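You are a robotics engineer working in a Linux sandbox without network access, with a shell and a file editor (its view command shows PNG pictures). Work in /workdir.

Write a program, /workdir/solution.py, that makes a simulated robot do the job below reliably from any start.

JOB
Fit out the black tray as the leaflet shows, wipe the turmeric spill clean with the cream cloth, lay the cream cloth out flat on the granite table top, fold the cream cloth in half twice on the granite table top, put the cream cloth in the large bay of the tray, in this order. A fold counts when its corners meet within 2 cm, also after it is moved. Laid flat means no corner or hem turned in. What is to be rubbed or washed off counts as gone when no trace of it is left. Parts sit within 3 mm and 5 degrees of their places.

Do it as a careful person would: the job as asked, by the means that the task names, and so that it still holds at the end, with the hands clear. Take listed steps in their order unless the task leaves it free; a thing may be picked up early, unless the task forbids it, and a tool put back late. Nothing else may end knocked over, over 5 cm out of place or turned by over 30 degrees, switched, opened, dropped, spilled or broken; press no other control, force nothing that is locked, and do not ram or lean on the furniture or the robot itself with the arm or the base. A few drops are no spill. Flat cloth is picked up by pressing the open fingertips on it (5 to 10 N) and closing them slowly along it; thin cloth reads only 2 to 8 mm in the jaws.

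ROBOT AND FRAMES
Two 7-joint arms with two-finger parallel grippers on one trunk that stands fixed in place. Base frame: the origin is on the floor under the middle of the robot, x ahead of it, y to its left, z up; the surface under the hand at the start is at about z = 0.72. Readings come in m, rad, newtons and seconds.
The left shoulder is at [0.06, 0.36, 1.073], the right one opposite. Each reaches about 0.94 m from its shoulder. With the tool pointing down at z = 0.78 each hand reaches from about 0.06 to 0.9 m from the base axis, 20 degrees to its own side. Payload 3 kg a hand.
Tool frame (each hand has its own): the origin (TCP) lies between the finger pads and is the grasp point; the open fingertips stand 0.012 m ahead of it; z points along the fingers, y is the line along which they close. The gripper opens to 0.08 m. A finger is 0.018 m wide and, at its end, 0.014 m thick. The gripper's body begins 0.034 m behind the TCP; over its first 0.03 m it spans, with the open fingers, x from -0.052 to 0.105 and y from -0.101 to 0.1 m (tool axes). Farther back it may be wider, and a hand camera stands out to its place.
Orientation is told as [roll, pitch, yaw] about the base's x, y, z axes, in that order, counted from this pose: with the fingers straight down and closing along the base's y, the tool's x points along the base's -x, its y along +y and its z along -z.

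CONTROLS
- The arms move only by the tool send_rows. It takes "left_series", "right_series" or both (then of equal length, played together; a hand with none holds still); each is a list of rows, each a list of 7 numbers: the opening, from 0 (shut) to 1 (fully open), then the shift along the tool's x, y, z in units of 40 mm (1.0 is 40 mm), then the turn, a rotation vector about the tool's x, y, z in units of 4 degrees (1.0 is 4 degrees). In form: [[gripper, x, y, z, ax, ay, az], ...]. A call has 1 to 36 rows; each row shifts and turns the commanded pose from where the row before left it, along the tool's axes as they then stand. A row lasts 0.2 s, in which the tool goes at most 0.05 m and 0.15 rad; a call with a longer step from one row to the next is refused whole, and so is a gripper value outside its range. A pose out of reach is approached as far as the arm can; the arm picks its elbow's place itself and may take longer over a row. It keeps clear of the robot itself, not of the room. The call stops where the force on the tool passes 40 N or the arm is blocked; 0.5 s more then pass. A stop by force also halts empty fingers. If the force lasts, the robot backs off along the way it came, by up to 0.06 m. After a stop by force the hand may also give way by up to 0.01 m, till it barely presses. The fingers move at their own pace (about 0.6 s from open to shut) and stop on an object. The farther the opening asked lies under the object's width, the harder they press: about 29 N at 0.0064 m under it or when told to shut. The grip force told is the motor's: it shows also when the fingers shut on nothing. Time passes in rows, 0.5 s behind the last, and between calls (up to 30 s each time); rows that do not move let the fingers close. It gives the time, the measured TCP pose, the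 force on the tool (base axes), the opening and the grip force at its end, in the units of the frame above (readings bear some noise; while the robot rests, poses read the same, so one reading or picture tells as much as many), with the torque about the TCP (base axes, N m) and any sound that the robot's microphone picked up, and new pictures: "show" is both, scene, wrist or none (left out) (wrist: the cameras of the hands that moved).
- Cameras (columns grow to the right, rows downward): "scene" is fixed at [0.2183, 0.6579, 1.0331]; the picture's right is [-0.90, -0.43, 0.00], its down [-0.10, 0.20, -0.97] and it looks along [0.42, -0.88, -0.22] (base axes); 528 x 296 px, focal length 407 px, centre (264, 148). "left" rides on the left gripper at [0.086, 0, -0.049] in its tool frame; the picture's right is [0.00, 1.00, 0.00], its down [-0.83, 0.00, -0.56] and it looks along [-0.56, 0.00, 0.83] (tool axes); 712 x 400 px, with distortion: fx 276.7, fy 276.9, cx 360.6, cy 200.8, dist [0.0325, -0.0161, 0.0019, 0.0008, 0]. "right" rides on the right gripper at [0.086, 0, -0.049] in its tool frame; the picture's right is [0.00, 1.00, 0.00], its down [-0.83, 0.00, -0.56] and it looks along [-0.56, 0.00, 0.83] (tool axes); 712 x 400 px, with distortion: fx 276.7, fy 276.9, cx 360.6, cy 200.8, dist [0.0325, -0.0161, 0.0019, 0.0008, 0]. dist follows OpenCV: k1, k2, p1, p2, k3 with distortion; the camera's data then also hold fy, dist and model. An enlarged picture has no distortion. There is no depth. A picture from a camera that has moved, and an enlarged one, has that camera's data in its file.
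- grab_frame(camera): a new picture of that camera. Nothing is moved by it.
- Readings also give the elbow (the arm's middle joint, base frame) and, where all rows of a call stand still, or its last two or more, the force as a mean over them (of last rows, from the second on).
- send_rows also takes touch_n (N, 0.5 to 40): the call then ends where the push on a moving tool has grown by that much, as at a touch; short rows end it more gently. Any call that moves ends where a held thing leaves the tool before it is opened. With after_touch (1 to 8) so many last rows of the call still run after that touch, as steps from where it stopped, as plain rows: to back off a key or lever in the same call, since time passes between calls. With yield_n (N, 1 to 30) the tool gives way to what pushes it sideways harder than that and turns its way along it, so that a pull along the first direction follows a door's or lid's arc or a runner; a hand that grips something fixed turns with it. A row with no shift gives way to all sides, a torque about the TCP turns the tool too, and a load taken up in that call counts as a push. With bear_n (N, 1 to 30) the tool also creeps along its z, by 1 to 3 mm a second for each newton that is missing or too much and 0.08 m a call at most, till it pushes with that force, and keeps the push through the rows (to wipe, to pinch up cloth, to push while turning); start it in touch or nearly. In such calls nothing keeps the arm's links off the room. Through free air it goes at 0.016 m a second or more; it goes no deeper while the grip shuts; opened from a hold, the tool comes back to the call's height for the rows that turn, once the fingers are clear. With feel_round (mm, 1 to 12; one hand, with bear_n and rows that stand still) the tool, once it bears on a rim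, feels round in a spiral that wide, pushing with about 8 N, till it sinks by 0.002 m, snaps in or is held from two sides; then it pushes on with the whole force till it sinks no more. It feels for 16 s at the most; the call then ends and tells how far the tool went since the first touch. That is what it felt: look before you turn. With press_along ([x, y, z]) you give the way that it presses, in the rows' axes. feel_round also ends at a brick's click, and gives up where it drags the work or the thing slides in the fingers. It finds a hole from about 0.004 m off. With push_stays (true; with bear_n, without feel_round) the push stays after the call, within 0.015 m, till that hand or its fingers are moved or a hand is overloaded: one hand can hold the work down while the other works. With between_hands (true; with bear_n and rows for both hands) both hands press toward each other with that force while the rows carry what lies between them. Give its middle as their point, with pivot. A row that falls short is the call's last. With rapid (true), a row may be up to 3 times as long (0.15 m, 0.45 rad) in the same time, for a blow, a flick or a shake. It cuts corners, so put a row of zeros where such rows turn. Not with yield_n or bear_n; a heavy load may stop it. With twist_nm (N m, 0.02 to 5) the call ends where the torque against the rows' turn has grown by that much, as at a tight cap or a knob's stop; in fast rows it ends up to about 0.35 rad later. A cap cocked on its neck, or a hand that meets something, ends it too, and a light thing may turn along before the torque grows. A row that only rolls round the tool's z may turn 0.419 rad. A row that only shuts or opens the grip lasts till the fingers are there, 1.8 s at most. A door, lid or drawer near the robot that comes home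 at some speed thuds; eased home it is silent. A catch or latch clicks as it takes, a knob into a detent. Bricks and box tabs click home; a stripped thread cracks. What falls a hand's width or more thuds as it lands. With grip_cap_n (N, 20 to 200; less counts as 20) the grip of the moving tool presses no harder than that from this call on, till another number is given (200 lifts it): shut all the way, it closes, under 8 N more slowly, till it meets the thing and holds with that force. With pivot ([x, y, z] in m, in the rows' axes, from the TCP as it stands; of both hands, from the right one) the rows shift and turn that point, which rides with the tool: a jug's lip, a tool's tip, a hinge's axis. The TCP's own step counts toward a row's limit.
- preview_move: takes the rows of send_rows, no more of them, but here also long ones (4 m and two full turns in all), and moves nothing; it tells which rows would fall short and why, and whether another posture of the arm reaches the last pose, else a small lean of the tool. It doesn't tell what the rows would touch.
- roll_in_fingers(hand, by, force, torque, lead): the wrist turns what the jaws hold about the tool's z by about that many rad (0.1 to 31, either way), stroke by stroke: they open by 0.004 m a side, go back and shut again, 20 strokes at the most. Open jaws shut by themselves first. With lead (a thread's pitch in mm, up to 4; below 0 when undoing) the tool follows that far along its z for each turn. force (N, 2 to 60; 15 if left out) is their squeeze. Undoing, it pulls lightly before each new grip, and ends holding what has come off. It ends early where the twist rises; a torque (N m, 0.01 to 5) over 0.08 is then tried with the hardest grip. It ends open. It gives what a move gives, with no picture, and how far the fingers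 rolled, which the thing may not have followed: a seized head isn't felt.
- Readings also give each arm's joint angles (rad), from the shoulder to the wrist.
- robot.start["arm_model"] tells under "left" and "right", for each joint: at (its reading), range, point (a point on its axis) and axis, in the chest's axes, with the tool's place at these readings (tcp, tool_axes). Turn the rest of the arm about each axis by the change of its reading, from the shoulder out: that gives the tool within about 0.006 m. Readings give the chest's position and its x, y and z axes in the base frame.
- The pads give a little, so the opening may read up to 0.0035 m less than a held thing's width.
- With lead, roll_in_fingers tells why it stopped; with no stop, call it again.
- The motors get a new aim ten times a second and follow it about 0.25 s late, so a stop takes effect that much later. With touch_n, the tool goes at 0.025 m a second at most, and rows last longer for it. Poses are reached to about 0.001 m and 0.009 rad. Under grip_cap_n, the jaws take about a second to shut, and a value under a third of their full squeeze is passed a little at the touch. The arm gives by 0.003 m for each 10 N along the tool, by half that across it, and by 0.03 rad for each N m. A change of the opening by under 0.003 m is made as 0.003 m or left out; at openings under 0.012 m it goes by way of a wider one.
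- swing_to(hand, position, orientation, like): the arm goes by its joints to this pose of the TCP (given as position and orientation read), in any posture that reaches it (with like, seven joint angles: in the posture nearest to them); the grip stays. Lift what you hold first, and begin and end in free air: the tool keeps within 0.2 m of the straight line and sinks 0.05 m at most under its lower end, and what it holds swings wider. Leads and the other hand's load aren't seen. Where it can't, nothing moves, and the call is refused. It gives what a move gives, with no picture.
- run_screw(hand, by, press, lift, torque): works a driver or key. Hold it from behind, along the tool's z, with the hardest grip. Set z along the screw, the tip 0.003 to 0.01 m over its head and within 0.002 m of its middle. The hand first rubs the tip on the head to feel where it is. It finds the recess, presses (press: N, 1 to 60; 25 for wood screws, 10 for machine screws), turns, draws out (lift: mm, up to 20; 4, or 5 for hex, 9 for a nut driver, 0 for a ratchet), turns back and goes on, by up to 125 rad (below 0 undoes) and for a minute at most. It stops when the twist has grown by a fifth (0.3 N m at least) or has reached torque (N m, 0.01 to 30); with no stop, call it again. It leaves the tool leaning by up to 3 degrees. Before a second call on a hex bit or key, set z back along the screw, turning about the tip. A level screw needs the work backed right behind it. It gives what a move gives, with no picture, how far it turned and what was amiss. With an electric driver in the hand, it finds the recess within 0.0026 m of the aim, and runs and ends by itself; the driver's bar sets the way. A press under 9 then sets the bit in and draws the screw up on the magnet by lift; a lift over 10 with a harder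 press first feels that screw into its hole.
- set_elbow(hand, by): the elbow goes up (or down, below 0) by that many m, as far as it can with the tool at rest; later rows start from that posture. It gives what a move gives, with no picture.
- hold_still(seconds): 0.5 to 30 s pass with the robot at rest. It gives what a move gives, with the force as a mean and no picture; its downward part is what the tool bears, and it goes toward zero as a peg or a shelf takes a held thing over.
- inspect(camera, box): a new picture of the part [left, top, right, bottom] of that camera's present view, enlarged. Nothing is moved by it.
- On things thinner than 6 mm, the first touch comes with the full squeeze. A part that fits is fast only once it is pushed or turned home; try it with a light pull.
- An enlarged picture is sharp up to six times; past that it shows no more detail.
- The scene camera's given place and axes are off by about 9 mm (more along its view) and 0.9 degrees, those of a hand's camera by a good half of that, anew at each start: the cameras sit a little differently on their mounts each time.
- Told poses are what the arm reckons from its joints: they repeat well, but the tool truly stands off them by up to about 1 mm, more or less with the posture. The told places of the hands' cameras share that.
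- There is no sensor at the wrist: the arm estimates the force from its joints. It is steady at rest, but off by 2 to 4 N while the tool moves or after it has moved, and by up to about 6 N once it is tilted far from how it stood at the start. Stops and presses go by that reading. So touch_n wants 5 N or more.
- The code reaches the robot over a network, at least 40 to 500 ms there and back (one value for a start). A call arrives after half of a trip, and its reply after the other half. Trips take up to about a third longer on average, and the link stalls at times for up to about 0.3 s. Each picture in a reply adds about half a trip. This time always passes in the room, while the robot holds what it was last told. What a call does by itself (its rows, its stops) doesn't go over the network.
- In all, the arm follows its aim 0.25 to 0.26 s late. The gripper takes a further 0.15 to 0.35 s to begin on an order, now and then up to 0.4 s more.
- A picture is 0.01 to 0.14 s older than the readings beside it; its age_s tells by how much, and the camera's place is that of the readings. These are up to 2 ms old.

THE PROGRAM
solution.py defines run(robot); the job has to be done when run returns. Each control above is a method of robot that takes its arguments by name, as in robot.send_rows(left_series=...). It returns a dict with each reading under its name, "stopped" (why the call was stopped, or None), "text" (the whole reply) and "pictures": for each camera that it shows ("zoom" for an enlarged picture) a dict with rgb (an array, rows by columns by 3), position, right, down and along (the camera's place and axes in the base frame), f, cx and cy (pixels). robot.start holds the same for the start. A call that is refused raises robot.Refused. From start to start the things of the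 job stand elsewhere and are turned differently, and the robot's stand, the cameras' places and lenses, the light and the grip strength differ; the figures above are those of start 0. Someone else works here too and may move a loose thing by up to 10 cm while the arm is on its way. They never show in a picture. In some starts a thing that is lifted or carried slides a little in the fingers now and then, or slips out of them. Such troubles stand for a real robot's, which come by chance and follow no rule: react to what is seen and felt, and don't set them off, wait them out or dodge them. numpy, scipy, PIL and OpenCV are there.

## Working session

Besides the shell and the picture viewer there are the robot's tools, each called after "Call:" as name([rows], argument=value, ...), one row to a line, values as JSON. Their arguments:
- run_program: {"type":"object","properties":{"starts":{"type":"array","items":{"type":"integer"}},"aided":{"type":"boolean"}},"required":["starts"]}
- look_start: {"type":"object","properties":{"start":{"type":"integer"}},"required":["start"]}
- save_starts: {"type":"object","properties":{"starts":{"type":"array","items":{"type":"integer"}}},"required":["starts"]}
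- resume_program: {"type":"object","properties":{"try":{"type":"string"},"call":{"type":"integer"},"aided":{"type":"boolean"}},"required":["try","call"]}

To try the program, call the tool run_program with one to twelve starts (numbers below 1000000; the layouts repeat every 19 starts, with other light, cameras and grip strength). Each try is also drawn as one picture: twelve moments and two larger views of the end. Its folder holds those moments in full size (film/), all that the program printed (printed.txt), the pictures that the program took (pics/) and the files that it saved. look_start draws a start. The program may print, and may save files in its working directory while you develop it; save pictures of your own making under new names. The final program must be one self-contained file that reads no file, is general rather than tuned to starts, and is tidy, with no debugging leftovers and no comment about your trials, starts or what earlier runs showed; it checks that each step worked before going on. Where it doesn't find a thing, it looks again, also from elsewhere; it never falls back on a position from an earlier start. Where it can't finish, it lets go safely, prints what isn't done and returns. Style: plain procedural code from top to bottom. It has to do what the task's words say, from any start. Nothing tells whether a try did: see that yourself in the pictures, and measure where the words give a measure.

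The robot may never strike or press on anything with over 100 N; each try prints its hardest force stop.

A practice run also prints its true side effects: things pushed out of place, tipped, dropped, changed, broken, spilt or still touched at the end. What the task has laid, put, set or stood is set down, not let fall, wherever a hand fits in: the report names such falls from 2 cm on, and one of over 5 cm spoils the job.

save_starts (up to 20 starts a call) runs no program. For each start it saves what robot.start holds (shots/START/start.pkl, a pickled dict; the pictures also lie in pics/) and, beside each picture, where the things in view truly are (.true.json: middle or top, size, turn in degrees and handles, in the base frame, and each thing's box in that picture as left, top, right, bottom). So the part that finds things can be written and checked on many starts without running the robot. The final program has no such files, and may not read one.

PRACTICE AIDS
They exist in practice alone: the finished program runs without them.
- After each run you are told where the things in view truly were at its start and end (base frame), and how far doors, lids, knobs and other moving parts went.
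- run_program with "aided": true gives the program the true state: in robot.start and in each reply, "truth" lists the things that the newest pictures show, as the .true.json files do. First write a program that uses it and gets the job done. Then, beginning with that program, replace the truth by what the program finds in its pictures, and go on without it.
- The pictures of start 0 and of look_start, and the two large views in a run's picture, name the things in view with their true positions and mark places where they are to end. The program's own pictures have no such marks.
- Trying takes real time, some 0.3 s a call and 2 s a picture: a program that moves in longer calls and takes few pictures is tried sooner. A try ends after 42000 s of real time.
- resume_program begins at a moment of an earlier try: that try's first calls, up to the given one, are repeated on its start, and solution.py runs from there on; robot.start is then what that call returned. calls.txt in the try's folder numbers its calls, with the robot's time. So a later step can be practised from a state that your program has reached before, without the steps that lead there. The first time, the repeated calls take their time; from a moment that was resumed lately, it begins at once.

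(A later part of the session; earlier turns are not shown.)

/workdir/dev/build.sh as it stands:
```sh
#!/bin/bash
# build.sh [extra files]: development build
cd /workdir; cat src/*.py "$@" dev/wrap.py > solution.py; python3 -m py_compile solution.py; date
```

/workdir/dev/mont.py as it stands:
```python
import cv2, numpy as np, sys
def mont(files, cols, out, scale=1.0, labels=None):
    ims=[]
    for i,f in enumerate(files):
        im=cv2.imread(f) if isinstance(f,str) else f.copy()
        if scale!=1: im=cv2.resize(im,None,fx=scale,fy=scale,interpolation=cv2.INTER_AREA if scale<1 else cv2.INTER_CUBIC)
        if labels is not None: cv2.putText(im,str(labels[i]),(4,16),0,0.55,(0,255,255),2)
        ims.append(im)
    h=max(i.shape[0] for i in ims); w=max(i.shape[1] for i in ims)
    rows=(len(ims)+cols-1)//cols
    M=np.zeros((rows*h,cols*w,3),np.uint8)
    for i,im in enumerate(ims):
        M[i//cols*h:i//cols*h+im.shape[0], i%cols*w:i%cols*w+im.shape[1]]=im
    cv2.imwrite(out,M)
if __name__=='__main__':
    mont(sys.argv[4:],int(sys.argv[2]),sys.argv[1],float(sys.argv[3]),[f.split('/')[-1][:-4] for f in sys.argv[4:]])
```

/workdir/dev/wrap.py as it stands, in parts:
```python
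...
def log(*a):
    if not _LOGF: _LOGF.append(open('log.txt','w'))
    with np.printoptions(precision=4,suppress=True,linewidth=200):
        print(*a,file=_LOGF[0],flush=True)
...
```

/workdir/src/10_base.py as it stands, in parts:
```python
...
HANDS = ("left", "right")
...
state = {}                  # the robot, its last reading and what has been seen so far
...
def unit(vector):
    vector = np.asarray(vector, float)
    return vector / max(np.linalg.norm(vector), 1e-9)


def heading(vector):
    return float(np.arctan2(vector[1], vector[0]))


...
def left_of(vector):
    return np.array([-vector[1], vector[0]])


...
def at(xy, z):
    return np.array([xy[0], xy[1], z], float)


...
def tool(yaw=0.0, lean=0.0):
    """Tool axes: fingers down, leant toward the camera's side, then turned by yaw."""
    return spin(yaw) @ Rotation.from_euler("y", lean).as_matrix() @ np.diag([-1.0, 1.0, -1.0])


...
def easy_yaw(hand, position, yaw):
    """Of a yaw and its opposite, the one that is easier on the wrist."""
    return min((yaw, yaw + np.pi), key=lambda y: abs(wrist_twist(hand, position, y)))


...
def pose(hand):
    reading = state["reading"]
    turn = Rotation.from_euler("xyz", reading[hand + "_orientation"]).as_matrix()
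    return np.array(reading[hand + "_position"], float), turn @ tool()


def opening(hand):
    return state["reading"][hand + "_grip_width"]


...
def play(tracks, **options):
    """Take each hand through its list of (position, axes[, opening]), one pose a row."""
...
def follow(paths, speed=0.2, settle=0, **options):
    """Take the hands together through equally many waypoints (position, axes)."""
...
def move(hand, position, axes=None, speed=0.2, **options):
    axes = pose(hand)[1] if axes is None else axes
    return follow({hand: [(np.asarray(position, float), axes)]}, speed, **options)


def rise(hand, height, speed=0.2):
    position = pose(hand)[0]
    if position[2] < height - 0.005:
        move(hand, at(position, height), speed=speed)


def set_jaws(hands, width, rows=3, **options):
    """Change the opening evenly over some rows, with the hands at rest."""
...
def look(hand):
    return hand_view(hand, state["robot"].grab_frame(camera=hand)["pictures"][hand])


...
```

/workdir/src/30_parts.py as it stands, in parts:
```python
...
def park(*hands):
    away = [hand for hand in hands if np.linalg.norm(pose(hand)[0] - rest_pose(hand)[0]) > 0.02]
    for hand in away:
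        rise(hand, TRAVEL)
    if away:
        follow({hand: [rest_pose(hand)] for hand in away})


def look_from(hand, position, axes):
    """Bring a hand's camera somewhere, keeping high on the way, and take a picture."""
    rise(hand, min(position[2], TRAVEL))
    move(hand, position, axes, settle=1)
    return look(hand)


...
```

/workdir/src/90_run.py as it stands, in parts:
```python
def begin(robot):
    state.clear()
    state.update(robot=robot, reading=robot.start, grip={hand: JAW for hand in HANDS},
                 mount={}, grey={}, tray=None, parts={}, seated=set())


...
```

```bash
cd /workdir; grep -v "  part" runs/005_start13/log.txt | sed -n 6,52p | cut -c1-200; for s in 0 5 15; do echo; grep -E "^(hold|standing|press|seated|wall|grasp)" runs/005_start$s/log.txt | cut -c1-170 | head -20; done
```

```text
mount [-0.0005  0.0005  0.0014  0.0024  0.0053  0.0007] [75.7188 77.5801 76.4414]
mount [-0.0013 -0.0076  0.0036 -0.0001  0.0053  0.0013] [84.7051 85.2754 82.9219]
leaflet [ 0.9144 -0.01    0.72  ]
  #6 23.9 send_  L [0.3596, 0.3806, 1.0193] [0.0, -0.002, -0.005] F[1.3, -0.6, 0.0] w0.08 
  #7 27.1 send_  R [0.8227, -0.3275, 0.8381] [0.002, 0.007, -0.039] F[1.7, 1.8, 0.7] w0.08 
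  #8 grab_frame right
tray [[ 0.6953 -0.3361]
 [ 0.6953 -0.3359]
 [ 0.6953 -0.3359]] -0.12358574548200105
grasp rack {'cost': np.float64(-0.5944385254120759), 'hand': 'right', 'position': array([0.5878, 0.0292, 0.751 ]), 'width': 0.06999999999999999, 'direct': True, 'roll': 0, 'gap': np.float64(0.05913205
  #9 28.6 send_  R [0.8232, -0.3275, 0.8812] [0.002, 0.005, -0.038] F[1.5, 0.2, -0.2] w0.08 
  #10 32.4 send_  R [0.5886, 0.0309, 0.8779] [-0.002, 0.005, 1.946] F[1.6, 1.1, 0.3] w0.08 
  #11 33.7 send_  R [0.5884, 0.0294, 0.8112] [-0.002, 0.004, 1.944] F[0.7, 1.9, -0.2] w0.08 
  #12 grab_frame right
  #13 35.6 send_  R [0.5862, 0.0275, 0.7786] [0.002, -0.005, 1.944] F[1.5, 1.8, 0.0] w0.0701 
  #14 37.5 send_ {'touch_n': 10} R [0.5865, 0.0274, 0.7517] [0.002, -0.005, 1.944] F[2.6, 2.8, 1.4] w0.0701 
  #15 39.8 send_ {'grip_cap_n': 25} R [0.5869, 0.027, 0.7512] [-0.002, 0.002, 1.944] F[0.6, 2.8, 0.7] w0.0513 
  #16 40.9 hold_ {'seconds': 0.5} 
  #17 42.3 send_  R [0.5864, 0.0269, 0.7953] [-0.002, 0.004, 1.942] F[1.8, 0.7, 0.0] w0.0513 
  #18 47.2 send_  R [0.81, -0.2994, 0.7927] [0.004, 0.0, 1.564] F[0.9, 0.7, -1.1] w0.0513 
  #19 grab_frame right
rim [(25, np.float32(0.71)), (32, np.float32(0.09))]
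False
hold rack [-0.0005  0.0001  0.0312] [-0.0015  0.0003  0.032 ] [-0.0001  0.0087 -0.0036] 0.00010896029754804758 0.4027777777777778
  #20 49.0 send_  R [0.8107, -0.3009, 0.7724] [-0.003, -0.005, 1.573] F[2.3, 2.7, 0.3] w0.0513 
  #21 50.3 send_  R [0.8108, -0.3009, 0.7716] [-0.003, -0.005, 1.573] F[2.1, 1.7, 0.7] w0.0513 
  #22 52.8 send_ {'touch_n': 7} R [0.8108, -0.3004, 0.7555] [-0.003, -0.005, 1.569] F[-0.3, 1.9, 5.1] w0.0513 
standing -0.00044068010737285945
  #23 55.0 send_  R [0.8108, -0.2996, 0.7561] [0.0, -0.007, 1.567] F[3.5, 4.0, 3.7] w0.0622 
  #24 56.1 send_  R [0.8103, -0.3007, 0.7833] [-0.001, -0.009, 1.573] F[3.2, 1.8, 0.4] w0.0622 
  #25 58.4 send_  R [0.8105, -0.301, 0.7835] [-0.003, -0.009, 1.573] F[2.8, 1.9, -0.7] w0.0334 
  #26 59.3 send_  R [0.8102, -0.2987, 0.7777] [-0.003, -0.009, 1.573] F[0.7, 1.7, 1.6] w0.0334 
  #27 61.5 send_ {'touch_n': 6} R [0.8105, -0.2989, 0.7647] [-0.001, -0.009, 1.573] F[0.9, 2.2, 1.7] w0.0334 stopped in row 6 (right hand): the force on the tool changed by as much as was asked; the c
press 0.0007000000000000339
  #28 63.8 send_ {'bear_n': 28} R [0.8111, -0.2989, 0.7642] [-0.002, -0.003, 1.573] F[-10.0, -0.5, 28.7] w0.0342 
press 0.00019999999999997797
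  #29 64.9 send_  R [0.8093, -0.2998, 0.7771] [0.002, -0.014, 1.572] F[1.5, 0.9, 0.0] w0.0334 
  #30 66.9 send_  R [0.8097, -0.2993, 0.8225] [-0.004, -0.012, 1.574] F[1.1, 3.1, 0.7] w0.08 
  #31 68.0 send_  R [0.8098, -0.2993, 0.8224] [0.003, -0.007, 1.574] F[3.0, 3.6, -0.2] w0.08 
  #32 grab_frame right
rim [(38, np.float32(0.6)), (34, np.float32(0.42))]
seated rack [ 0.0039 -0.0001 -0.    ] -0.2276509222450919 True
  #33 69.4 send_  R [0.8097, -0.2992, 0.8789] [0.0, 0.0, 1.564] F[3.6, -0.4, -0.8] w0.08 
  #34 72.9 send_  R [0.4602, -0.202, 1.0417] [0.0, -0.154, 0.007] F[1.8, 2.3, 1.5] w0.08 
  #35 grab_frame right
grasp rack {'cost': np.float64(-0.5551849840066692), 'hand': 'right', 'position': array([ 0.8273, -0.3027,  0.751 ]), 'width': 0.06999999999999999, 'direct': True, 'roll': 0, 'gap': np.float64(0.04666
  #36 76.6 send_  R [0.8266, -0.3034, 0.8768] [0.012, 0.0, 1.585] F[1.9, 2.9, 1.0] w0.08 

grasp rack {'cost': np.float64(-0.6049996913089005), 'hand': 'right', 'position': array([ 0.7441, -0.2729,  0.751 ]), 'width': 0.06999999999999999, 'direct': True, 'roll'
hold rack [ 0.0002 -0.0001  0.0304] [ 0.0006 -0.0008  0.0314] [-0.0053  0.0138 -0.0118] 0.00038383237433400105 0.0
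standing -0.0006971334026173448
press -0.0036000000000000476
press -0.008900000000000019
seated rack [ 0.0002  0.0014 -0.    ] 0.43501946572500605 True
grasp tub {'cost': np.float64(-0.6791289089166348), 'hand': 'right', 'position': array([ 0.7068, -0.0701,  0.761 ]), 'width': 0.06999999999999999, 'direct': True, 'roll':
hold tub [-0.0005  0.0001  0.0409] [-0.0015  0.0001  0.0412] [ 0.0207 -0.0249  0.    ] 0.0008457630908139435 0.3611111111111111
standing 0.0005389350330591292
press 0.0010999999999999899
press 0.0004999999999999449
seated tub [ 0.0007 -0.0012  0.    ] 0.0 False
grasp scourer {'cost': np.float64(-0.5547206269570468), 'hand': 'right', 'position': array([ 0.6009, -0.2877,  0.738 ]), 'width': 0.068, 'direct': True, 'roll': 0, 'gap':
hold scourer [ 0.0007 -0.0001  0.0177] [ 0.0005 -0.0001  0.0178] [-0.0068  0.0088  0.0081] 0.0002559088929702933 0.0
standing 0.0002133213875821216
seated scourer [ 0.     -0.0001 -0.    ] -0.7373346623851652 True
wall 360.2665648460388

grasp rack {'cost': np.float64(-0.4585447766335106), 'hand': 'right', 'position': array([ 0.5866, -0.1175,  0.751 ]), 'width': 0.06999999999999999, 'direct': True, 'roll'
hold rack [0.0005 0.     0.0309] [-0.0012  0.0005  0.0317] [-0.0009  0.0134 -0.0034] 0.00012382897815314744 0.3888888888888889
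standing -0.0003176076250629434
press 0.0013999999999999568
press -0.011500000000000066
seated rack [0.0004 0.0018 0.    ] 0.1565831635507275 True
grasp tub {'cost': np.float64(-0.6985394370451686), 'hand': 'right', 'position': array([0.5588, 0.0014, 0.761 ]), 'width': 0.06999999999999999, 'direct': True, 'roll': 0,
hold tub [-0.0002 -0.      0.0405] [-0.0004  0.0003  0.0396] [ 0.0198 -0.0224  0.    ] 0.000650456518957903 0.4583333333333333
standing 0.001087816658993046
press 0.0009000000000000119
press 0.0005999999999999339
seated tub [ 0.0002 -0.0001  0.    ] 0.0 False
grasp scourer {'cost': np.float64(1.936311339403792), 'hand': 'left', 'position': array([ 0.7781, -0.01  ,  0.738 ]), 'width': 0.068, 'direct': False, 'roll': 0, 'gap': n
grasp scourer {'cost': np.float64(-0.3788770712133852), 'hand': 'right', 'position': array([ 0.468, -0.002,  0.738]), 'width': 0.068, 'direct': True, 'roll': 0, 'gap': np
hold scourer [0.0001 0.0001 0.0175] [-0.0007  0.0006  0.0172] [ 0.0013 -0.0035 -0.0013] 0.00013666783858117763 0.4027777777777778
standing 0.0002873983738053143
seated scourer [-0.0004  0.0008 -0.    ] 0.34105704589760305 True
wall 475.25098276138306

grasp rack {'cost': np.float64(2.560863642182335), 'hand': 'right', 'position': array([ 0.7907, -0.0355,  0.743 ]), 'width': 0.06999999999999999, 'direct': False, 'roll':
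grasp rack {'cost': np.float64(-0.3988770712133851), 'hand': 'right', 'position': array([ 0.468, -0.002,  0.751]), 'width': 0.06999999999999999, 'direct': True, 'roll': 0
hold rack [ 0.     -0.0001  0.0315] [0.0005 0.0005 0.0325] [ 0.0004  0.0077 -0.0002] 9.92198810351968e-05 0.4027777777777778
standing -0.0009681441050343187
press 0.0004999999999999449
press 0.00029999999999996696
seated rack [0.004 0.001 0.   ] 0.2579965696791855 True
grasp rack {'cost': np.float64(-0.5461849075838032), 'hand': 'right', 'position': array([ 0.7735, -0.3521,  0.751 ]), 'width': 0.06999999999999999, 'direct': True, 'roll'
grasp rack {'cost': np.float64(-0.5462438299521492), 'hand': 'right', 'position': array([ 0.7737, -0.3515,  0.751 ]), 'width': 0.06999999999999999, 'direct': True, 'roll'
grasp rack {'cost': np.float64(-0.5449360933665497), 'hand': 'right', 'position': array([ 0.7744, -0.3521,  0.751 ]), 'width': 0.06999999999999999, 'direct': True, 'roll'
grasp rack {'cost': np.float64(-0.5468134582963949), 'hand': 'right', 'position': array([ 0.7745, -0.3522,  0.751 ]), 'width': 0.06999999999999999, 'direct': True, 'roll'
grasp rack {'cost': np.float64(-0.5443915091896079), 'hand': 'right', 'position': array([ 0.7759, -0.3522,  0.751 ]), 'width': 0.06999999999999999, 'direct': True, 'roll'
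grasp rack {'cost': np.float64(-0.5456124487452708), 'hand': 'right', 'position': array([ 0.7765, -0.3521,  0.751 ]), 'width': 0.06999999999999999, 'direct': True, 'roll'
wall 519.1580970287323
```

```bash
cd /workdir && cat > dev/resume.py <<'E'
# resume.py STATE.pkl EXP.py : development build that starts from a dumped state
import sys,pickle,base64,subprocess
b=base64.b64encode(open(sys.argv[1],'rb').read()).decode()
open('/tmp/res.py','w').write('''

def restore(robot):
    import base64,pickle
    begin(robot); state.update(pickle.loads(base64.b64decode("%s")))
    if 'time' not in robot.start: state['reading']=robot.hold_still(seconds=0.5)
    for h in HANDS: state['grip'][h]=0.0 if state['reading'][h+'_finger_force']>5 else opening(h)
def cloth_truth(tag=''):
    r=state['robot'].grab_frame(camera='scene'); t=state['robot'].T['cream cloth']
    log('TRUTH',tag,t['centre'],t['own_corners'],t['lies_open'],t['top_z'],{k:v for k,v in t.items() if k not in ('centre','own_corners','lies_open','top_z','name','corners')},[x for x in r['truth'] if 'spill' in x['name']])
    return np.array(t['own_corners'])
'''%b+open(sys.argv[2]).read())
subprocess.run(['dev/build.sh','/tmp/res.py'])
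E
cat > dev/x1.py <<'E'
def run(robot):
    restore(robot)
    cloth_truth()
    look_from('right',(0.56,-0.15,0.92),tool(0,0.1)); park('right')
    state['grip']['left']=0.05
    move('left',(0.58,0.17,0.80),tool(-np.pi/2))
    move('left',(0.58,0.17,0.742),speed=0.06)
    play({'left':[pose('left')]*6},bear_n=8)
    cloth_truth('pressed')
    z=pose('left')[0][2]
    move('left',(0.58,-0.19,z),speed=0.1,bear_n=8)
    cloth_truth('over')
    move('left',(0.58,0.19,pose('left')[0][2]),speed=0.1,bear_n=8)
    cloth_truth('back')
    rise('left',0.85)
    look_from('left',(0.56,0.2,1.0),tool(0,0.3))
    look_from('right',(0.56,-0.15,0.92),tool(0,0.1))
    cloth_truth('end')
E
ls runs/005_start0/*.pkl; python3 dev/resume.py runs/005_start0/state_77.pkl dev/x1.py
cat > dev/pics.py <<'E'
# pics.py RUN [cols scale] [filter] [first last]: montage of a run's pictures
import sys,glob,cv2,os; sys.path.insert(0,'dev')
from mont import mont
run=glob.glob('runs/'+sys.argv[1]+'*')[0] if not os.path.isdir('runs/'+sys.argv[1]) else 'runs/'+sys.argv[1]
a=sys.argv[2:]
cols=int(a[0]) if a else 3; W=int(a[1]) if a else 500; flt=a[2] if len(a)>2 else 'lrsz'; lo,hi=(int(a[3]),int(a[4])) if len(a)>3 else (1,9999)
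fs=sorted(glob.glob(run+'/pics/*.png'),key=lambda f:int(os.path.basename(f).split('_')[0]))
fs=[f for f in fs if f.split('_')[-1][0] in flt and lo<=int(os.path.basename(f).split('_')[0])<=hi]
ims=[]
for f in fs:
    im=cv2.imread(f)
    if 'scene' not in f: im=im[::-1,::-1]
    ims.append(cv2.resize(im,(W,W*9//16),interpolation=cv2.INTER_AREA))
mont(ims,cols,'view/a.png',1,[os.path.basename(f)[:5] for f in fs]); print(len(fs))
E
```

```text
runs/005_start0/calls.pkl
runs/005_start0/state_77.pkl
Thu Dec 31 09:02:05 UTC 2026
```

Call:
resume_program(try="005_start0", call=77, aided=true)

```text
start 0: the program ran to its end; ended at 157 s after 19 calls; force stops 0; side effects: none; picture: runs/006_start0/film.png
truly, at the start (base frame, m): yellow rack middle [0.742, -0.272, 0.734], turned -100.0 degrees; white soap tub middle [0.706, -0.069, 0.742], turned -57.0 degrees; green scourer middle [0.601, -0.287, 0.73], turned 88.0 degrees; cream cloth middle [0.582, 0.195, 0.725], its own corners [[0.594, 0.227, 0.725], [0.382, 0.143, 0.724], [0.515, 0.233, 0.722], [0.785, 0.244, 0.721]], 57% lying open; turmeric spill middle [0.59, -0.15, 0.72], turned -90.0 degrees; granite table top top [0.65, -0.15, 0.72], turned -90.0 degrees; large bay of the tray top [0.603, -0.485, 0.724], turned -90.0 degrees; black tray middle [0.645, -0.485, 0.733], turned -90.0 degrees
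truly, at the end (base frame, m): yellow rack middle [0.762, -0.448, 0.738], turned -90.0 degrees; white soap tub middle [0.762, -0.55, 0.746], turned -42.0 degrees; green scourer middle [0.762, -0.449, 0.762], turned 89.0 degrees; cream cloth middle [0.581, 0.213, 0.725], its own corners [[0.592, 0.25, 0.724], [0.383, 0.159, 0.724], [0.514, 0.251, 0.722], [0.787, 0.254, 0.721]], 57% lying open; turmeric spill middle [0.59, -0.15, 0.72], turned -90.0 degrees; granite table top top [0.65, -0.15, 0.72], turned -90.0 degrees; large bay of the tray top [0.603, -0.485, 0.724], turned -90.0 degrees; leaflet middle [0.934, -0.135, 0.853], turned -96.0 degrees; black tray middle [0.646, -0.485, 0.733], turned -90.0 degrees
```

```bash
cd /workdir; ls runs | tail -1; cat runs/006*/log.txt | cut -c1-330; python3 dev/pics.py 006
```

```text
006_start0
  #1 grab_frame scene
TRUTH  [0.582, 0.195, 0.725] [[0.594, 0.227, 0.725], [0.382, 0.143, 0.724], [0.515, 0.233, 0.722], [0.785, 0.244, 0.721]] 0.57 0.749 {} [{'name': 'turmeric spill', 'centre': [0.59, -0.15, 0.72], 'size': [0.18, 0.15, 0.001], 'yaw': -90.0, 'tilt': 0, 'foot_top_z': [0.72, 0.721]}]
  #2 130.6 send_  R [0.5596, -0.1495, 0.9202] [-0.005, 0.101, 0.002] F[0.4, -0.7, -0.2] w0.08 
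  #3 grab_frame right
  #4 133.2 send_  R [0.3592, -0.3795, 1.0189] [0.004, 0.0, 0.004] F[1.1, 1.5, 1.2] w0.08 
  #5 136.2 send_  L [0.5799, 0.1697, 0.8001] [-0.002, 0.002, -1.576] F[-1.1, 0.7, 1.1] w0.0499 
  #6 137.8 send_  L [0.5801, 0.1703, 0.7419] [0.0, -0.001, -1.573] F[0.0, -1.6, -0.2] w0.0499 
  #7 139.5 send_ {'bear_n': 8} L [0.581, 0.17, 0.7346] [0.0, -0.001, -1.573] F[-0.2, 0.3, 8.7] w0.0501 
  #8 grab_frame scene
TRUTH pressed [0.582, 0.195, 0.725] [[0.594, 0.227, 0.725], [0.382, 0.143, 0.724], [0.516, 0.232, 0.722], [0.785, 0.244, 0.721]] 0.57 0.749 {} [{'name': 'turmeric spill', 'centre': [0.59, -0.15, 0.72], 'size': [0.18, 0.15, 0.001], 'yaw': -90.0, 'tilt': 0, 'foot_top_z': [0.72, 0.721]}]
  #9 144.0 send_ {'bear_n': 8} L [0.5808, -0.1896, 0.7344] [0.0, -0.002, -1.574] F[-0.3, 0.9, 6.9] w0.0499 
  #10 grab_frame scene
TRUTH over [0.582, -0.162, 0.725] [[0.594, -0.13, 0.725], [0.382, -0.211, 0.724], [0.515, -0.127, 0.722], [0.783, -0.111, 0.721]] 0.57 0.747 {} [{'name': 'turmeric spill', 'centre': [0.59, -0.15, 0.72], 'size': [0.18, 0.15, 0.001], 'yaw': -90.0, 'tilt': 0, 'foot_top_z': [0.72, 0.721]}]
  #11 148.4 send_ {'bear_n': 8} L [0.579, 0.1892, 0.7347] [0.002, -0.004, -1.574] F[0.7, -1.6, 6.7] w0.0499 
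  #12 grab_frame scene
TRUTH back [0.581, 0.213, 0.725] [[0.592, 0.25, 0.724], [0.383, 0.159, 0.724], [0.514, 0.251, 0.722], [0.787, 0.254, 0.721]] 0.57 0.748 {} [{'name': 'turmeric spill', 'centre': [0.59, -0.15, 0.72], 'size': [0.18, 0.15, 0.001], 'yaw': -90.0, 'tilt': 0, 'foot_top_z': [0.72, 0.721]}]
  #13 149.7 send_  L [0.5783, 0.1908, 0.8449] [0.0, -0.002, -1.572] F[-0.4, -0.6, 0.1] w0.0499 
  #14 150.4 send_  L [0.5785, 0.1908, 0.8804] [0.0, -0.002, -1.572] F[0.3, 0.3, -0.5] w0.0499 
  #15 154.0 send_  L [0.5596, 0.1995, 1.0002] [0.0, 0.3, 0.0] F[0.0, 1.1, -1.0] w0.0499 
  #16 grab_frame left
  #17 156.7 send_  R [0.5611, -0.1506, 0.9205] [0.0, 0.098, 0.0] F[-0.3, 1.9, 0.8] w0.08 
  #18 grab_frame right
  #19 grab_frame scene
TRUTH end [0.581, 0.213, 0.725] [[0.592, 0.25, 0.724], [0.383, 0.159, 0.724], [0.514, 0.251, 0.722], [0.787, 0.254, 0.721]] 0.57 0.748 {} [{'name': 'turmeric spill', 'centre': [0.59, -0.15, 0.72], 'size': [0.18, 0.15, 0.001], 'yaw': -90.0, 'tilt': 0, 'foot_top_z': [0.72, 0.721]}]
wall 132.0969479084015
8
```

View /workdir/view/a.png

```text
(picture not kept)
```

```bash
cd /workdir; head -3 runs/006_start0/calls.txt; tail -2 runs/006_start0/calls.txt; cat > dev/x2.py <<'E'
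def rub(y,n,F):
    z=pose('left')[0][2]; A=tool(-np.pi/2)
    move('left',(0.53,y,z),speed=0.15,bear_n=6)
    for i in range(n//2):
        z=pose('left')[0][2]
        follow({'left':[(np.array([0.65,y,z]),A),(np.array([0.53,y,z]),A)]},speed=0.12,bear_n=F)
    cloth_truth('over')
    move('left',(0.58,0.17,pose('left')[0][2]),speed=0.15,bear_n=6)
    look_from('right',(0.56,-0.15,0.88),tool(0,0.1)); park('right')
def run(robot):
    restore(robot)
    look_from('right',(0.56,-0.15,0.88),tool(0,0.1)); park('right')
    state['grip']['left']=0.004
    move('left',(0.58,0.17,0.80),tool(-np.pi/2))
    move('left',(0.58,0.17,0.742),speed=0.06)
    play({'left':[pose('left')]*6},bear_n=8)
    rub(-0.18,4,15)
    rise('left',0.76); set_jaws(['left'],0.05,rows=1); move('left',(0.58,0.17,0.742),speed=0.06)
    play({'left':[pose('left')]*6},bear_n=8)
    set_jaws(['left'],0.0,rows=10,bear_n=8)
    look('left')
    rub(-0.125,4,15)
    set_jaws(['left'],0.05,rows=8,bear_n=4)
    rise('left',0.85)
    look_from('left',(0.56,0.2,1.0),tool(0,0.3))
    cloth_truth('end')
E
python3 dev/resume.py runs/005_start0/state_77.pkl dev/x2.py
```

```text
1 2.0 s send_rows
2 5.8 s send_rows
3 8.7 s send_rows
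95 156.7 s grab_frame
96 156.8 s grab_frame
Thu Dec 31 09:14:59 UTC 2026
```

Call:
resume_program(try="005_start0", call=77, aided=true)

```text
start 0: the program ran to its end; ended at 182 s after 34 calls; force stops 3, the hardest at 81 N; side effects: none; picture: runs/007_start0/film.png
truly, at the start (base frame, m): yellow rack middle [0.742, -0.272, 0.734], turned -100.0 degrees; white soap tub middle [0.706, -0.069, 0.742], turned -57.0 degrees; green scourer middle [0.601, -0.287, 0.73], turned 88.0 degrees; cream cloth middle [0.582, 0.195, 0.725], its own corners [[0.594, 0.227, 0.725], [0.382, 0.143, 0.724], [0.515, 0.233, 0.722], [0.785, 0.244, 0.721]], 57% lying open; turmeric spill middle [0.59, -0.15, 0.72], turned -90.0 degrees; granite table top top [0.65, -0.15, 0.72], turned -90.0 degrees; large bay of the tray top [0.603, -0.485, 0.724], turned -90.0 degrees; black tray middle [0.645, -0.485, 0.733], turned -90.0 degrees
truly, at the end (base frame, m): yellow rack middle [0.762, -0.448, 0.738], turned -90.0 degrees; white soap tub middle [0.762, -0.55, 0.746], turned -42.0 degrees; green scourer middle [0.762, -0.449, 0.762], turned 89.0 degrees; cream cloth middle [0.64, -0.149, 0.723], its own corners [[0.578, 0.025, 0.721], [0.444, -0.208, 0.724], [0.576, -0.119, 0.722], [0.842, -0.099, 0.729]], 67% lying open; granite table top top [0.65, -0.15, 0.72], turned -90.0 degrees; large bay of the tray top [0.603, -0.485, 0.724], turned -90.0 degrees; black tray middle [0.646, -0.485, 0.733], turned -90.0 degrees
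```

```bash
cd /workdir; grep -E "bear|TRUTH|wall" runs/007*/log.txt | cut -c1-150; python3 dev/pics.py 007
```

```text
  #6 140.2 send_ {'bear_n': 8} L [0.5815, 0.1701, 0.7344] [0.005, -0.004, -1.569] F[-0.8, -1.1, 6.3] w0.0032 
  #7 143.1 send_ {'bear_n': 6} L [0.53, -0.1804, 0.7347] [0.004, -0.002, -1.569] F[-1.5, 0.8, 6.3] w0.0032 
  #8 144.9 send_ {'bear_n': 15} L [0.6408, -0.1829, 0.7345] [0.002, -0.003, -1.57] F[-3.0, -0.8, 13.7] w0.0032  left hand out of reach, approached as 
  #9 145.6 send_ {'bear_n': 15} L [0.6419, -0.1829, 0.7344] [0.003, -0.005, -1.572] F[-3.0, -1.2, 14.6] w0.0035  left hand out of reach, approached as
TRUTH over [0.642, -0.156, 0.725] [[0.653, -0.123, 0.725], [0.442, -0.207, 0.724], [0.575, -0.121, 0.722], [0.841, -0.1, 0.728]] 0.57 0.746 {} [{'name
  #11 146.5 send_ {'bear_n': 6} L [0.6421, -0.1828, 0.7345] [0.003, -0.005, -1.572] F[-2.7, -1.4, 14.5] w0.0035  left hand out of reach, approached as
  #18 160.5 send_ {'bear_n': 8} L [0.5826, 0.1713, 0.7325] [0.0, 0.0, -1.571] F[-1.7, 0.3, 8.9] w0.0497 
  #19 163.7 send_ {'bear_n': 8} L [0.5816, 0.1711, 0.7325] [0.0, 0.0, -1.574] F[-3.0, 1.1, 8.3] w0.0 
  #21 164.8 send_ {'bear_n': 6} L [0.5798, 0.1534, 0.7327] [0.0, 0.002, -1.565] F[0.0, -0.3, -0.5] w0.0002 stopped in row 3 (left hand): the force on 
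  #22 165.6 send_ {'bear_n': 15} L [0.5813, 0.15, 0.7329] [0.0, 0.0, -1.562] F[-0.8, -0.7, 0.6] w0.0 stopped in row 2 (left hand): the force on the to
  #23 166.5 send_ {'bear_n': 15} L [0.5849, 0.1459, 0.7326] [0.0, 0.002, -1.562] F[0.5, -1.4, -1.0] w0.0 stopped in row 2 (left hand): the force on th
TRUTH over [0.64, -0.149, 0.723] [[0.578, 0.025, 0.721], [0.444, -0.208, 0.724], [0.576, -0.119, 0.722], [0.842, -0.099, 0.729]] 0.67 0.745 {} [{'name
  #25 167.3 send_ {'bear_n': 6} L [0.5807, 0.1664, 0.7326] [0.003, -0.004, -1.562] F[0.1, -5.9, 4.0] w0.0  stops so far: 3, the hardest at 81 N
  #29 176.1 send_ {'bear_n': 4} L [0.5813, 0.1702, 0.7324] [0.0, 0.0, -1.557] F[1.1, 0.7, 3.5] w0.0501  stops so far: 3, the hardest at 81 N
TRUTH end [0.64, -0.149, 0.723] [[0.578, 0.025, 0.721], [0.444, -0.208, 0.724], [0.576, -0.119, 0.722], [0.842, -0.099, 0.729]] 0.67 0.745 {} []
wall 197.1032292842865
8
```

View /workdir/view/a.png

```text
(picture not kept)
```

```bash
cd /workdir && sed -i 's/rub(-0.18,4,15)/rub(-0.155,4,15)/; s/rub(-0.125,4,15)/rub(-0.115,4,15)/; s/0.65,y,z/0.635,y,z/; s/(0.56,-0.15,0.88)/(0.56,-0.18,0.88)/' dev/x2.py; python3 dev/resume.py runs/005_start0/state_77.pkl dev/x2.py
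```

```text
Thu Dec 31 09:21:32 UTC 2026
```

Call:
resume_program(try="005_start0", call=77, aided=true)

```text
start 0: the program ran to its end; ended at 199 s after 34 calls; force stops 0; side effects: none; picture: runs/008_start0/film.png
truly, at the start (base frame, m): yellow rack middle [0.742, -0.272, 0.734], turned -100.0 degrees; white soap tub middle [0.706, -0.069, 0.742], turned -57.0 degrees; green scourer middle [0.601, -0.287, 0.73], turned 88.0 degrees; cream cloth middle [0.582, 0.195, 0.725], its own corners [[0.594, 0.227, 0.725], [0.382, 0.143, 0.724], [0.515, 0.233, 0.722], [0.785, 0.244, 0.721]], 57% lying open; turmeric spill middle [0.59, -0.15, 0.72], turned -90.0 degrees; granite table top top [0.65, -0.15, 0.72], turned -90.0 degrees; large bay of the tray top [0.603, -0.485, 0.724], turned -90.0 degrees; black tray middle [0.645, -0.485, 0.733], turned -90.0 degrees
truly, at the end (base frame, m): yellow rack middle [0.762, -0.448, 0.738], turned -90.0 degrees; white soap tub middle [0.762, -0.55, 0.746], turned -42.0 degrees; green scourer middle [0.762, -0.449, 0.762], turned 89.0 degrees; cream cloth middle [0.572, 0.198, 0.725], its own corners [[0.589, 0.248, 0.722], [0.373, 0.148, 0.724], [0.506, 0.237, 0.726], [0.777, 0.234, 0.721]], 58% lying open; granite table top top [0.65, -0.15, 0.72], turned -90.0 degrees; large bay of the tray top [0.603, -0.485, 0.724], turned -90.0 degrees; black tray middle [0.646, -0.485, 0.733], turned -90.0 degrees
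```

```bash
cd /workdir; grep -E "bear|TRUTH|wall" runs/008*/log.txt | cut -c1-150; python3 dev/pics.py 008
```

```text
  #6 139.0 send_ {'bear_n': 8} L [0.5811, 0.1706, 0.7344] [0.002, -0.004, -1.571] F[-2.3, 1.3, 8.2] w0.0032 
  #7 141.8 send_ {'bear_n': 6} L [0.5299, -0.1551, 0.7344] [0.0, -0.002, -1.572] F[-1.0, 3.2, 6.5] w0.0032 
  #8 144.3 send_ {'bear_n': 15} L [0.5334, -0.1571, 0.7345] [0.009, -0.007, -1.569] F[3.3, -2.0, 15.2] w0.0032 
  #9 146.9 send_ {'bear_n': 15} L [0.5298, -0.1548, 0.7345] [0.005, 0.0, -1.572] F[2.2, -0.9, 13.2] w0.0032 
TRUTH over [0.533, -0.129, 0.725] [[0.543, -0.093, 0.724], [0.333, -0.177, 0.724], [0.465, -0.091, 0.722], [0.737, -0.085, 0.721]] 0.58 0.747 {} [{'na
  #11 149.7 send_ {'bear_n': 6} L [0.5763, 0.1703, 0.7345] [-0.002, 0.002, -1.576] F[-0.2, -2.1, 7.6] w0.0032 
  #18 160.0 send_ {'bear_n': 8} L [0.581, 0.1701, 0.7345] [-0.002, 0.005, -1.574] F[-0.6, 0.0, 9.0] w0.0499 
  #19 169.3 send_ {'bear_n': 8} L [0.5817, 0.1697, 0.7346] [0.0, 0.005, -1.572] F[-0.3, -2.5, 7.8] w0.0035 
  #21 172.1 send_ {'bear_n': 6} L [0.5293, -0.1153, 0.7344] [-0.005, 0.005, -1.571] F[-1.1, -0.7, 5.2] w0.0021 
  #22 174.7 send_ {'bear_n': 15} L [0.5334, -0.1166, 0.7341] [0.007, -0.002, -1.572] F[4.3, 0.1, 14.9] w0.0021 
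  #23 177.2 send_ {'bear_n': 15} L [0.5298, -0.1146, 0.7343] [0.002, 0.0, -1.574] F[4.4, -0.1, 13.8] w0.0021 
TRUTH over [0.525, -0.09, 0.725] [[0.542, -0.045, 0.722], [0.338, -0.135, 0.724], [0.47, -0.059, 0.736], [0.718, -0.071, 0.721]] 0.54 0.745 {} [{'name
  #25 179.9 send_ {'bear_n': 6} L [0.5759, 0.1706, 0.7344] [-0.004, 0.003, -1.576] F[-1.1, -2.8, 8.2] w0.0021 
  #29 193.4 send_ {'bear_n': 4} L [0.5756, 0.1722, 0.7347] [-0.009, 0.005, -1.567] F[-1.4, 0.3, 4.0] w0.0499 
TRUTH end [0.572, 0.198, 0.725] [[0.589, 0.248, 0.722], [0.373, 0.148, 0.724], [0.506, 0.237, 0.726], [0.777, 0.234, 0.721]] 0.58 0.744 {} []
wall 438.4235463142395
8
```

View /workdir/view/a.png

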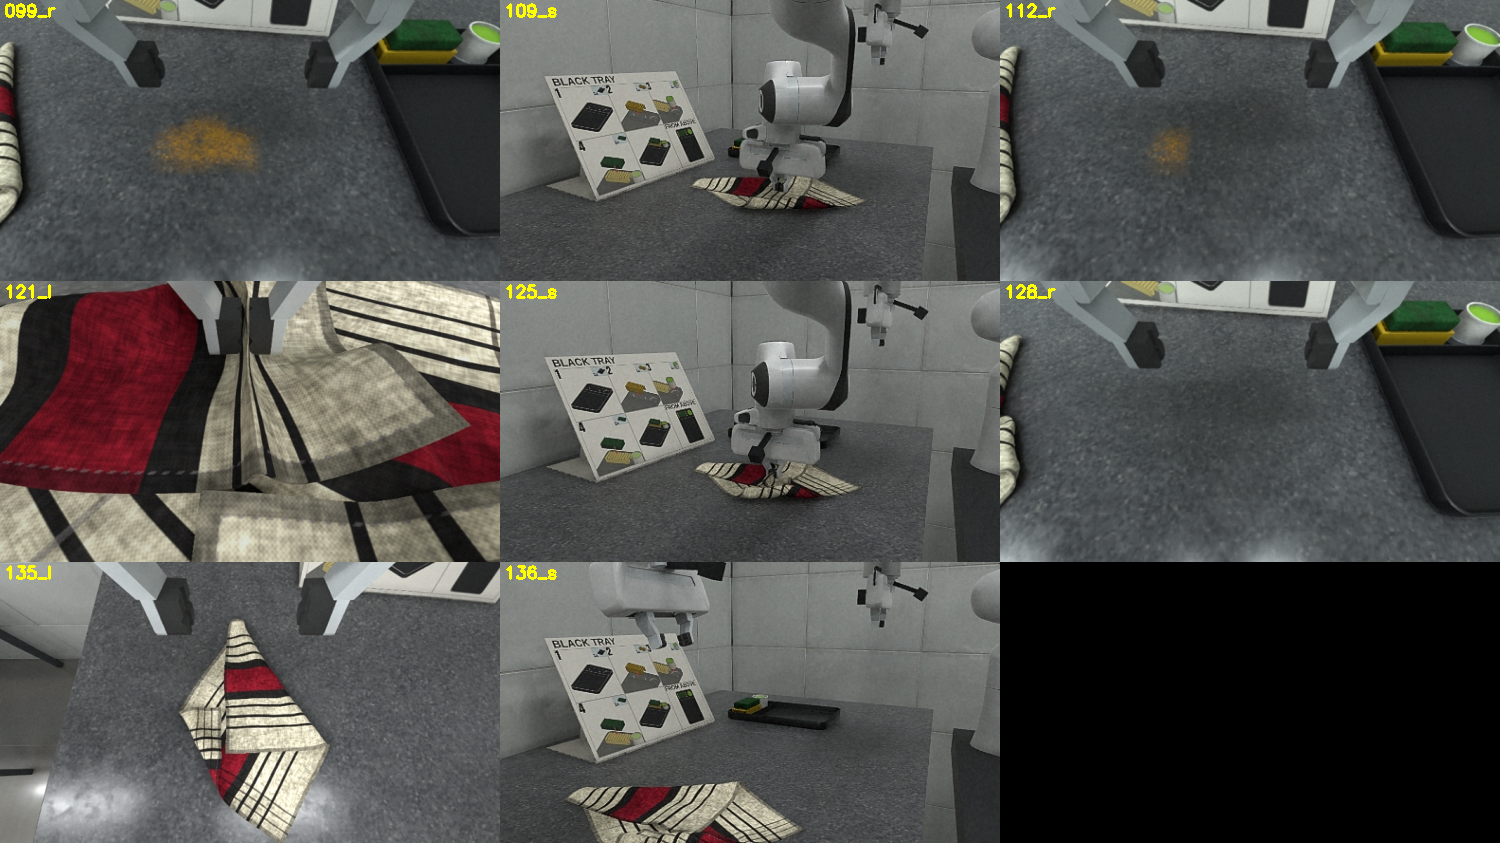

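```bash
cd /workdir && cat > dev/xl.py <<'E'
def pinch(G,w=0.035):
    for h in G: state['grip'][h]=w; rise(h,0.8)
    follow({h:[(at(p,0.80),A)] for h,(p,A) in G.items()})
    follow({h:[(at(p,0.739),A)] for h,(p,A) in G.items()},speed=0.08)
    play({h:[pose(h)]*5 for h in G},bear_n=7)
    play({h:[(*pose(h),0.0)]*2 for h in G},bear_n=7,grip_cap_n=60)
def unflap(h,c,target,inward):
    d=unit(target-c); p=c+0.04*inward
    yaw=easy_yaw(h,p,heading(d)+np.pi/2); A=tool(yaw)
    pinch({h:(p,A)}); look(h)
    q=target-0.04*d+0.035*d; L=np.linalg.norm(q-p)
    P=[(at(p+(q-p)*(1-np.cos(t))/2,0.74+0.3*L*np.sin(t)),A) for t in np.linspace(0,np.pi,9)[1:]]
    follow({h:P[:4]},speed=0.15); cloth_truth('mid')
    follow({h:P[4:]},speed=0.15); cloth_truth('down')
    set_jaws([h],0.04,rows=1); rise(h,0.8,0.1); cloth_truth('free')
E
cat dev/xl.py > dev/x3.py; cat >> dev/x3.py <<'E'
def run(robot):
    restore(robot)
    c=cloth_truth()[:,:2]
    m=(c[1]+c[3])/2; n=left_of(c[3]-m)
    unflap('left',c[0],m+n,unit([-1,0.9]))
    look_from('left',(0.56,0.2,1.0),tool(0,0.3))
    c=cloth_truth()[:,:2]
    m=(c[1]+c[3])/2; n=left_of(c[3]-m)
    unflap('left',c[2],m-n,unit([1,-1]))
    look_from('left',(0.54,0.2,1.04),tool(0,0.25))
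    robot.inspect(camera='left',box=[180,30,540,370])
    cloth_truth('end')
E
python3 dev/resume.py runs/005_start0/state_77.pkl dev/x3.py
```

```text
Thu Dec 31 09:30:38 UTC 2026
```

Call:
resume_program(try="005_start0", call=77, aided=true)

```text
start 0: the program ran to its end; ended at 165 s after 34 calls; force stops 0; side effects: none; picture: runs/009_start0/film.png
truly, at the start (base frame, m): yellow rack middle [0.742, -0.272, 0.734], turned -100.0 degrees; white soap tub middle [0.706, -0.069, 0.742], turned -57.0 degrees; green scourer middle [0.601, -0.287, 0.73], turned 88.0 degrees; cream cloth middle [0.582, 0.195, 0.725], its own corners [[0.594, 0.227, 0.725], [0.382, 0.143, 0.724], [0.515, 0.233, 0.722], [0.785, 0.244, 0.721]], 57% lying open; turmeric spill middle [0.59, -0.15, 0.72], turned -90.0 degrees; granite table top top [0.65, -0.15, 0.72], turned -90.0 degrees; large bay of the tray top [0.603, -0.485, 0.724], turned -90.0 degrees; black tray middle [0.645, -0.485, 0.733], turned -90.0 degrees
truly, at the end (base frame, m): yellow rack middle [0.762, -0.448, 0.738], turned -90.0 degrees; white soap tub middle [0.762, -0.55, 0.746], turned -42.0 degrees; green scourer middle [0.762, -0.449, 0.762], turned 89.0 degrees; cream cloth middle [0.586, 0.196, 0.725], its own corners [[0.606, 0.227, 0.724], [0.389, 0.14, 0.724], [0.52, 0.229, 0.722], [0.786, 0.254, 0.721]], 56% lying open; turmeric spill middle [0.59, -0.15, 0.72], turned -90.0 degrees; granite table top top [0.65, -0.15, 0.72], turned -90.0 degrees; large bay of the tray top [0.603, -0.485, 0.724], turned -90.0 degrees; black tray middle [0.646, -0.485, 0.733], turned -90.0 degrees
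```

```bash
cd /workdir; grep -E "bear|TRUTH|wall|stop|reach" runs/009*/log.txt | cut -c1-150; python3 dev/pics.py 009 4 400
```

```text
TRUTH  [0.582, 0.195, 0.725] [[0.594, 0.227, 0.725], [0.382, 0.143, 0.724], [0.515, 0.233, 0.722], [0.785, 0.244, 0.721]] 0.57 0.749 {} [{'name': 'tur
  #4 133.5 send_ {'bear_n': 7} L [0.5648, 0.2535, 0.7353] [-0.009, -0.002, 0.349] F[-0.4, 0.4, 6.7] w0.035 
  #5 139.2 send_ {'bear_n': 7, 'grip_cap_n': 60} L [0.5652, 0.253, 0.7354] [-0.005, -0.002, 0.347] F[0.4, -1.2, 6.9] w0.0 
TRUTH mid [0.581, 0.206, 0.725] [[0.597, 0.243, 0.724], [0.384, 0.149, 0.724], [0.513, 0.245, 0.722], [0.783, 0.253, 0.721]] 0.57 0.748 {} [{'name': '
TRUTH down [0.581, 0.206, 0.725] [[0.597, 0.243, 0.724], [0.384, 0.149, 0.724], [0.513, 0.245, 0.722], [0.783, 0.253, 0.721]] 0.57 0.748 {} [{'name': 
TRUTH free [0.581, 0.206, 0.725] [[0.597, 0.243, 0.724], [0.384, 0.149, 0.724], [0.513, 0.245, 0.722], [0.783, 0.253, 0.721]] 0.57 0.748 {} [{'name': 
TRUTH  [0.581, 0.206, 0.725] [[0.597, 0.243, 0.724], [0.384, 0.149, 0.724], [0.513, 0.245, 0.722], [0.783, 0.253, 0.721]] 0.57 0.748 {} [{'name': 'tur
  #20 152.8 send_ {'bear_n': 7} L [0.5418, 0.2167, 0.7352] [0.005, -0.004, 0.466] F[-1.8, 1.3, 6.9] w0.0352 
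  #21 154.7 send_ {'bear_n': 7, 'grip_cap_n': 60} L [0.5419, 0.2169, 0.7354] [0.0, -0.005, 0.462] F[-1.6, 1.8, 6.9] w0.0 
TRUTH mid [0.586, 0.196, 0.725] [[0.606, 0.227, 0.724], [0.389, 0.14, 0.724], [0.52, 0.229, 0.722], [0.786, 0.254, 0.721]] 0.56 0.746 {} [{'name': 'tu
TRUTH down [0.586, 0.196, 0.725] [[0.606, 0.227, 0.724], [0.389, 0.14, 0.724], [0.52, 0.229, 0.722], [0.786, 0.254, 0.721]] 0.56 0.746 {} [{'name': 't
TRUTH free [0.586, 0.196, 0.725] [[0.606, 0.227, 0.724], [0.389, 0.14, 0.724], [0.52, 0.229, 0.722], [0.786, 0.254, 0.721]] 0.56 0.746 {} [{'name': 't
TRUTH end [0.586, 0.196, 0.725] [[0.606, 0.227, 0.724], [0.389, 0.14, 0.724], [0.52, 0.229, 0.722], [0.786, 0.254, 0.721]] 0.56 0.746 {} [{'name': 'tu
wall 197.51913619041443
14
```

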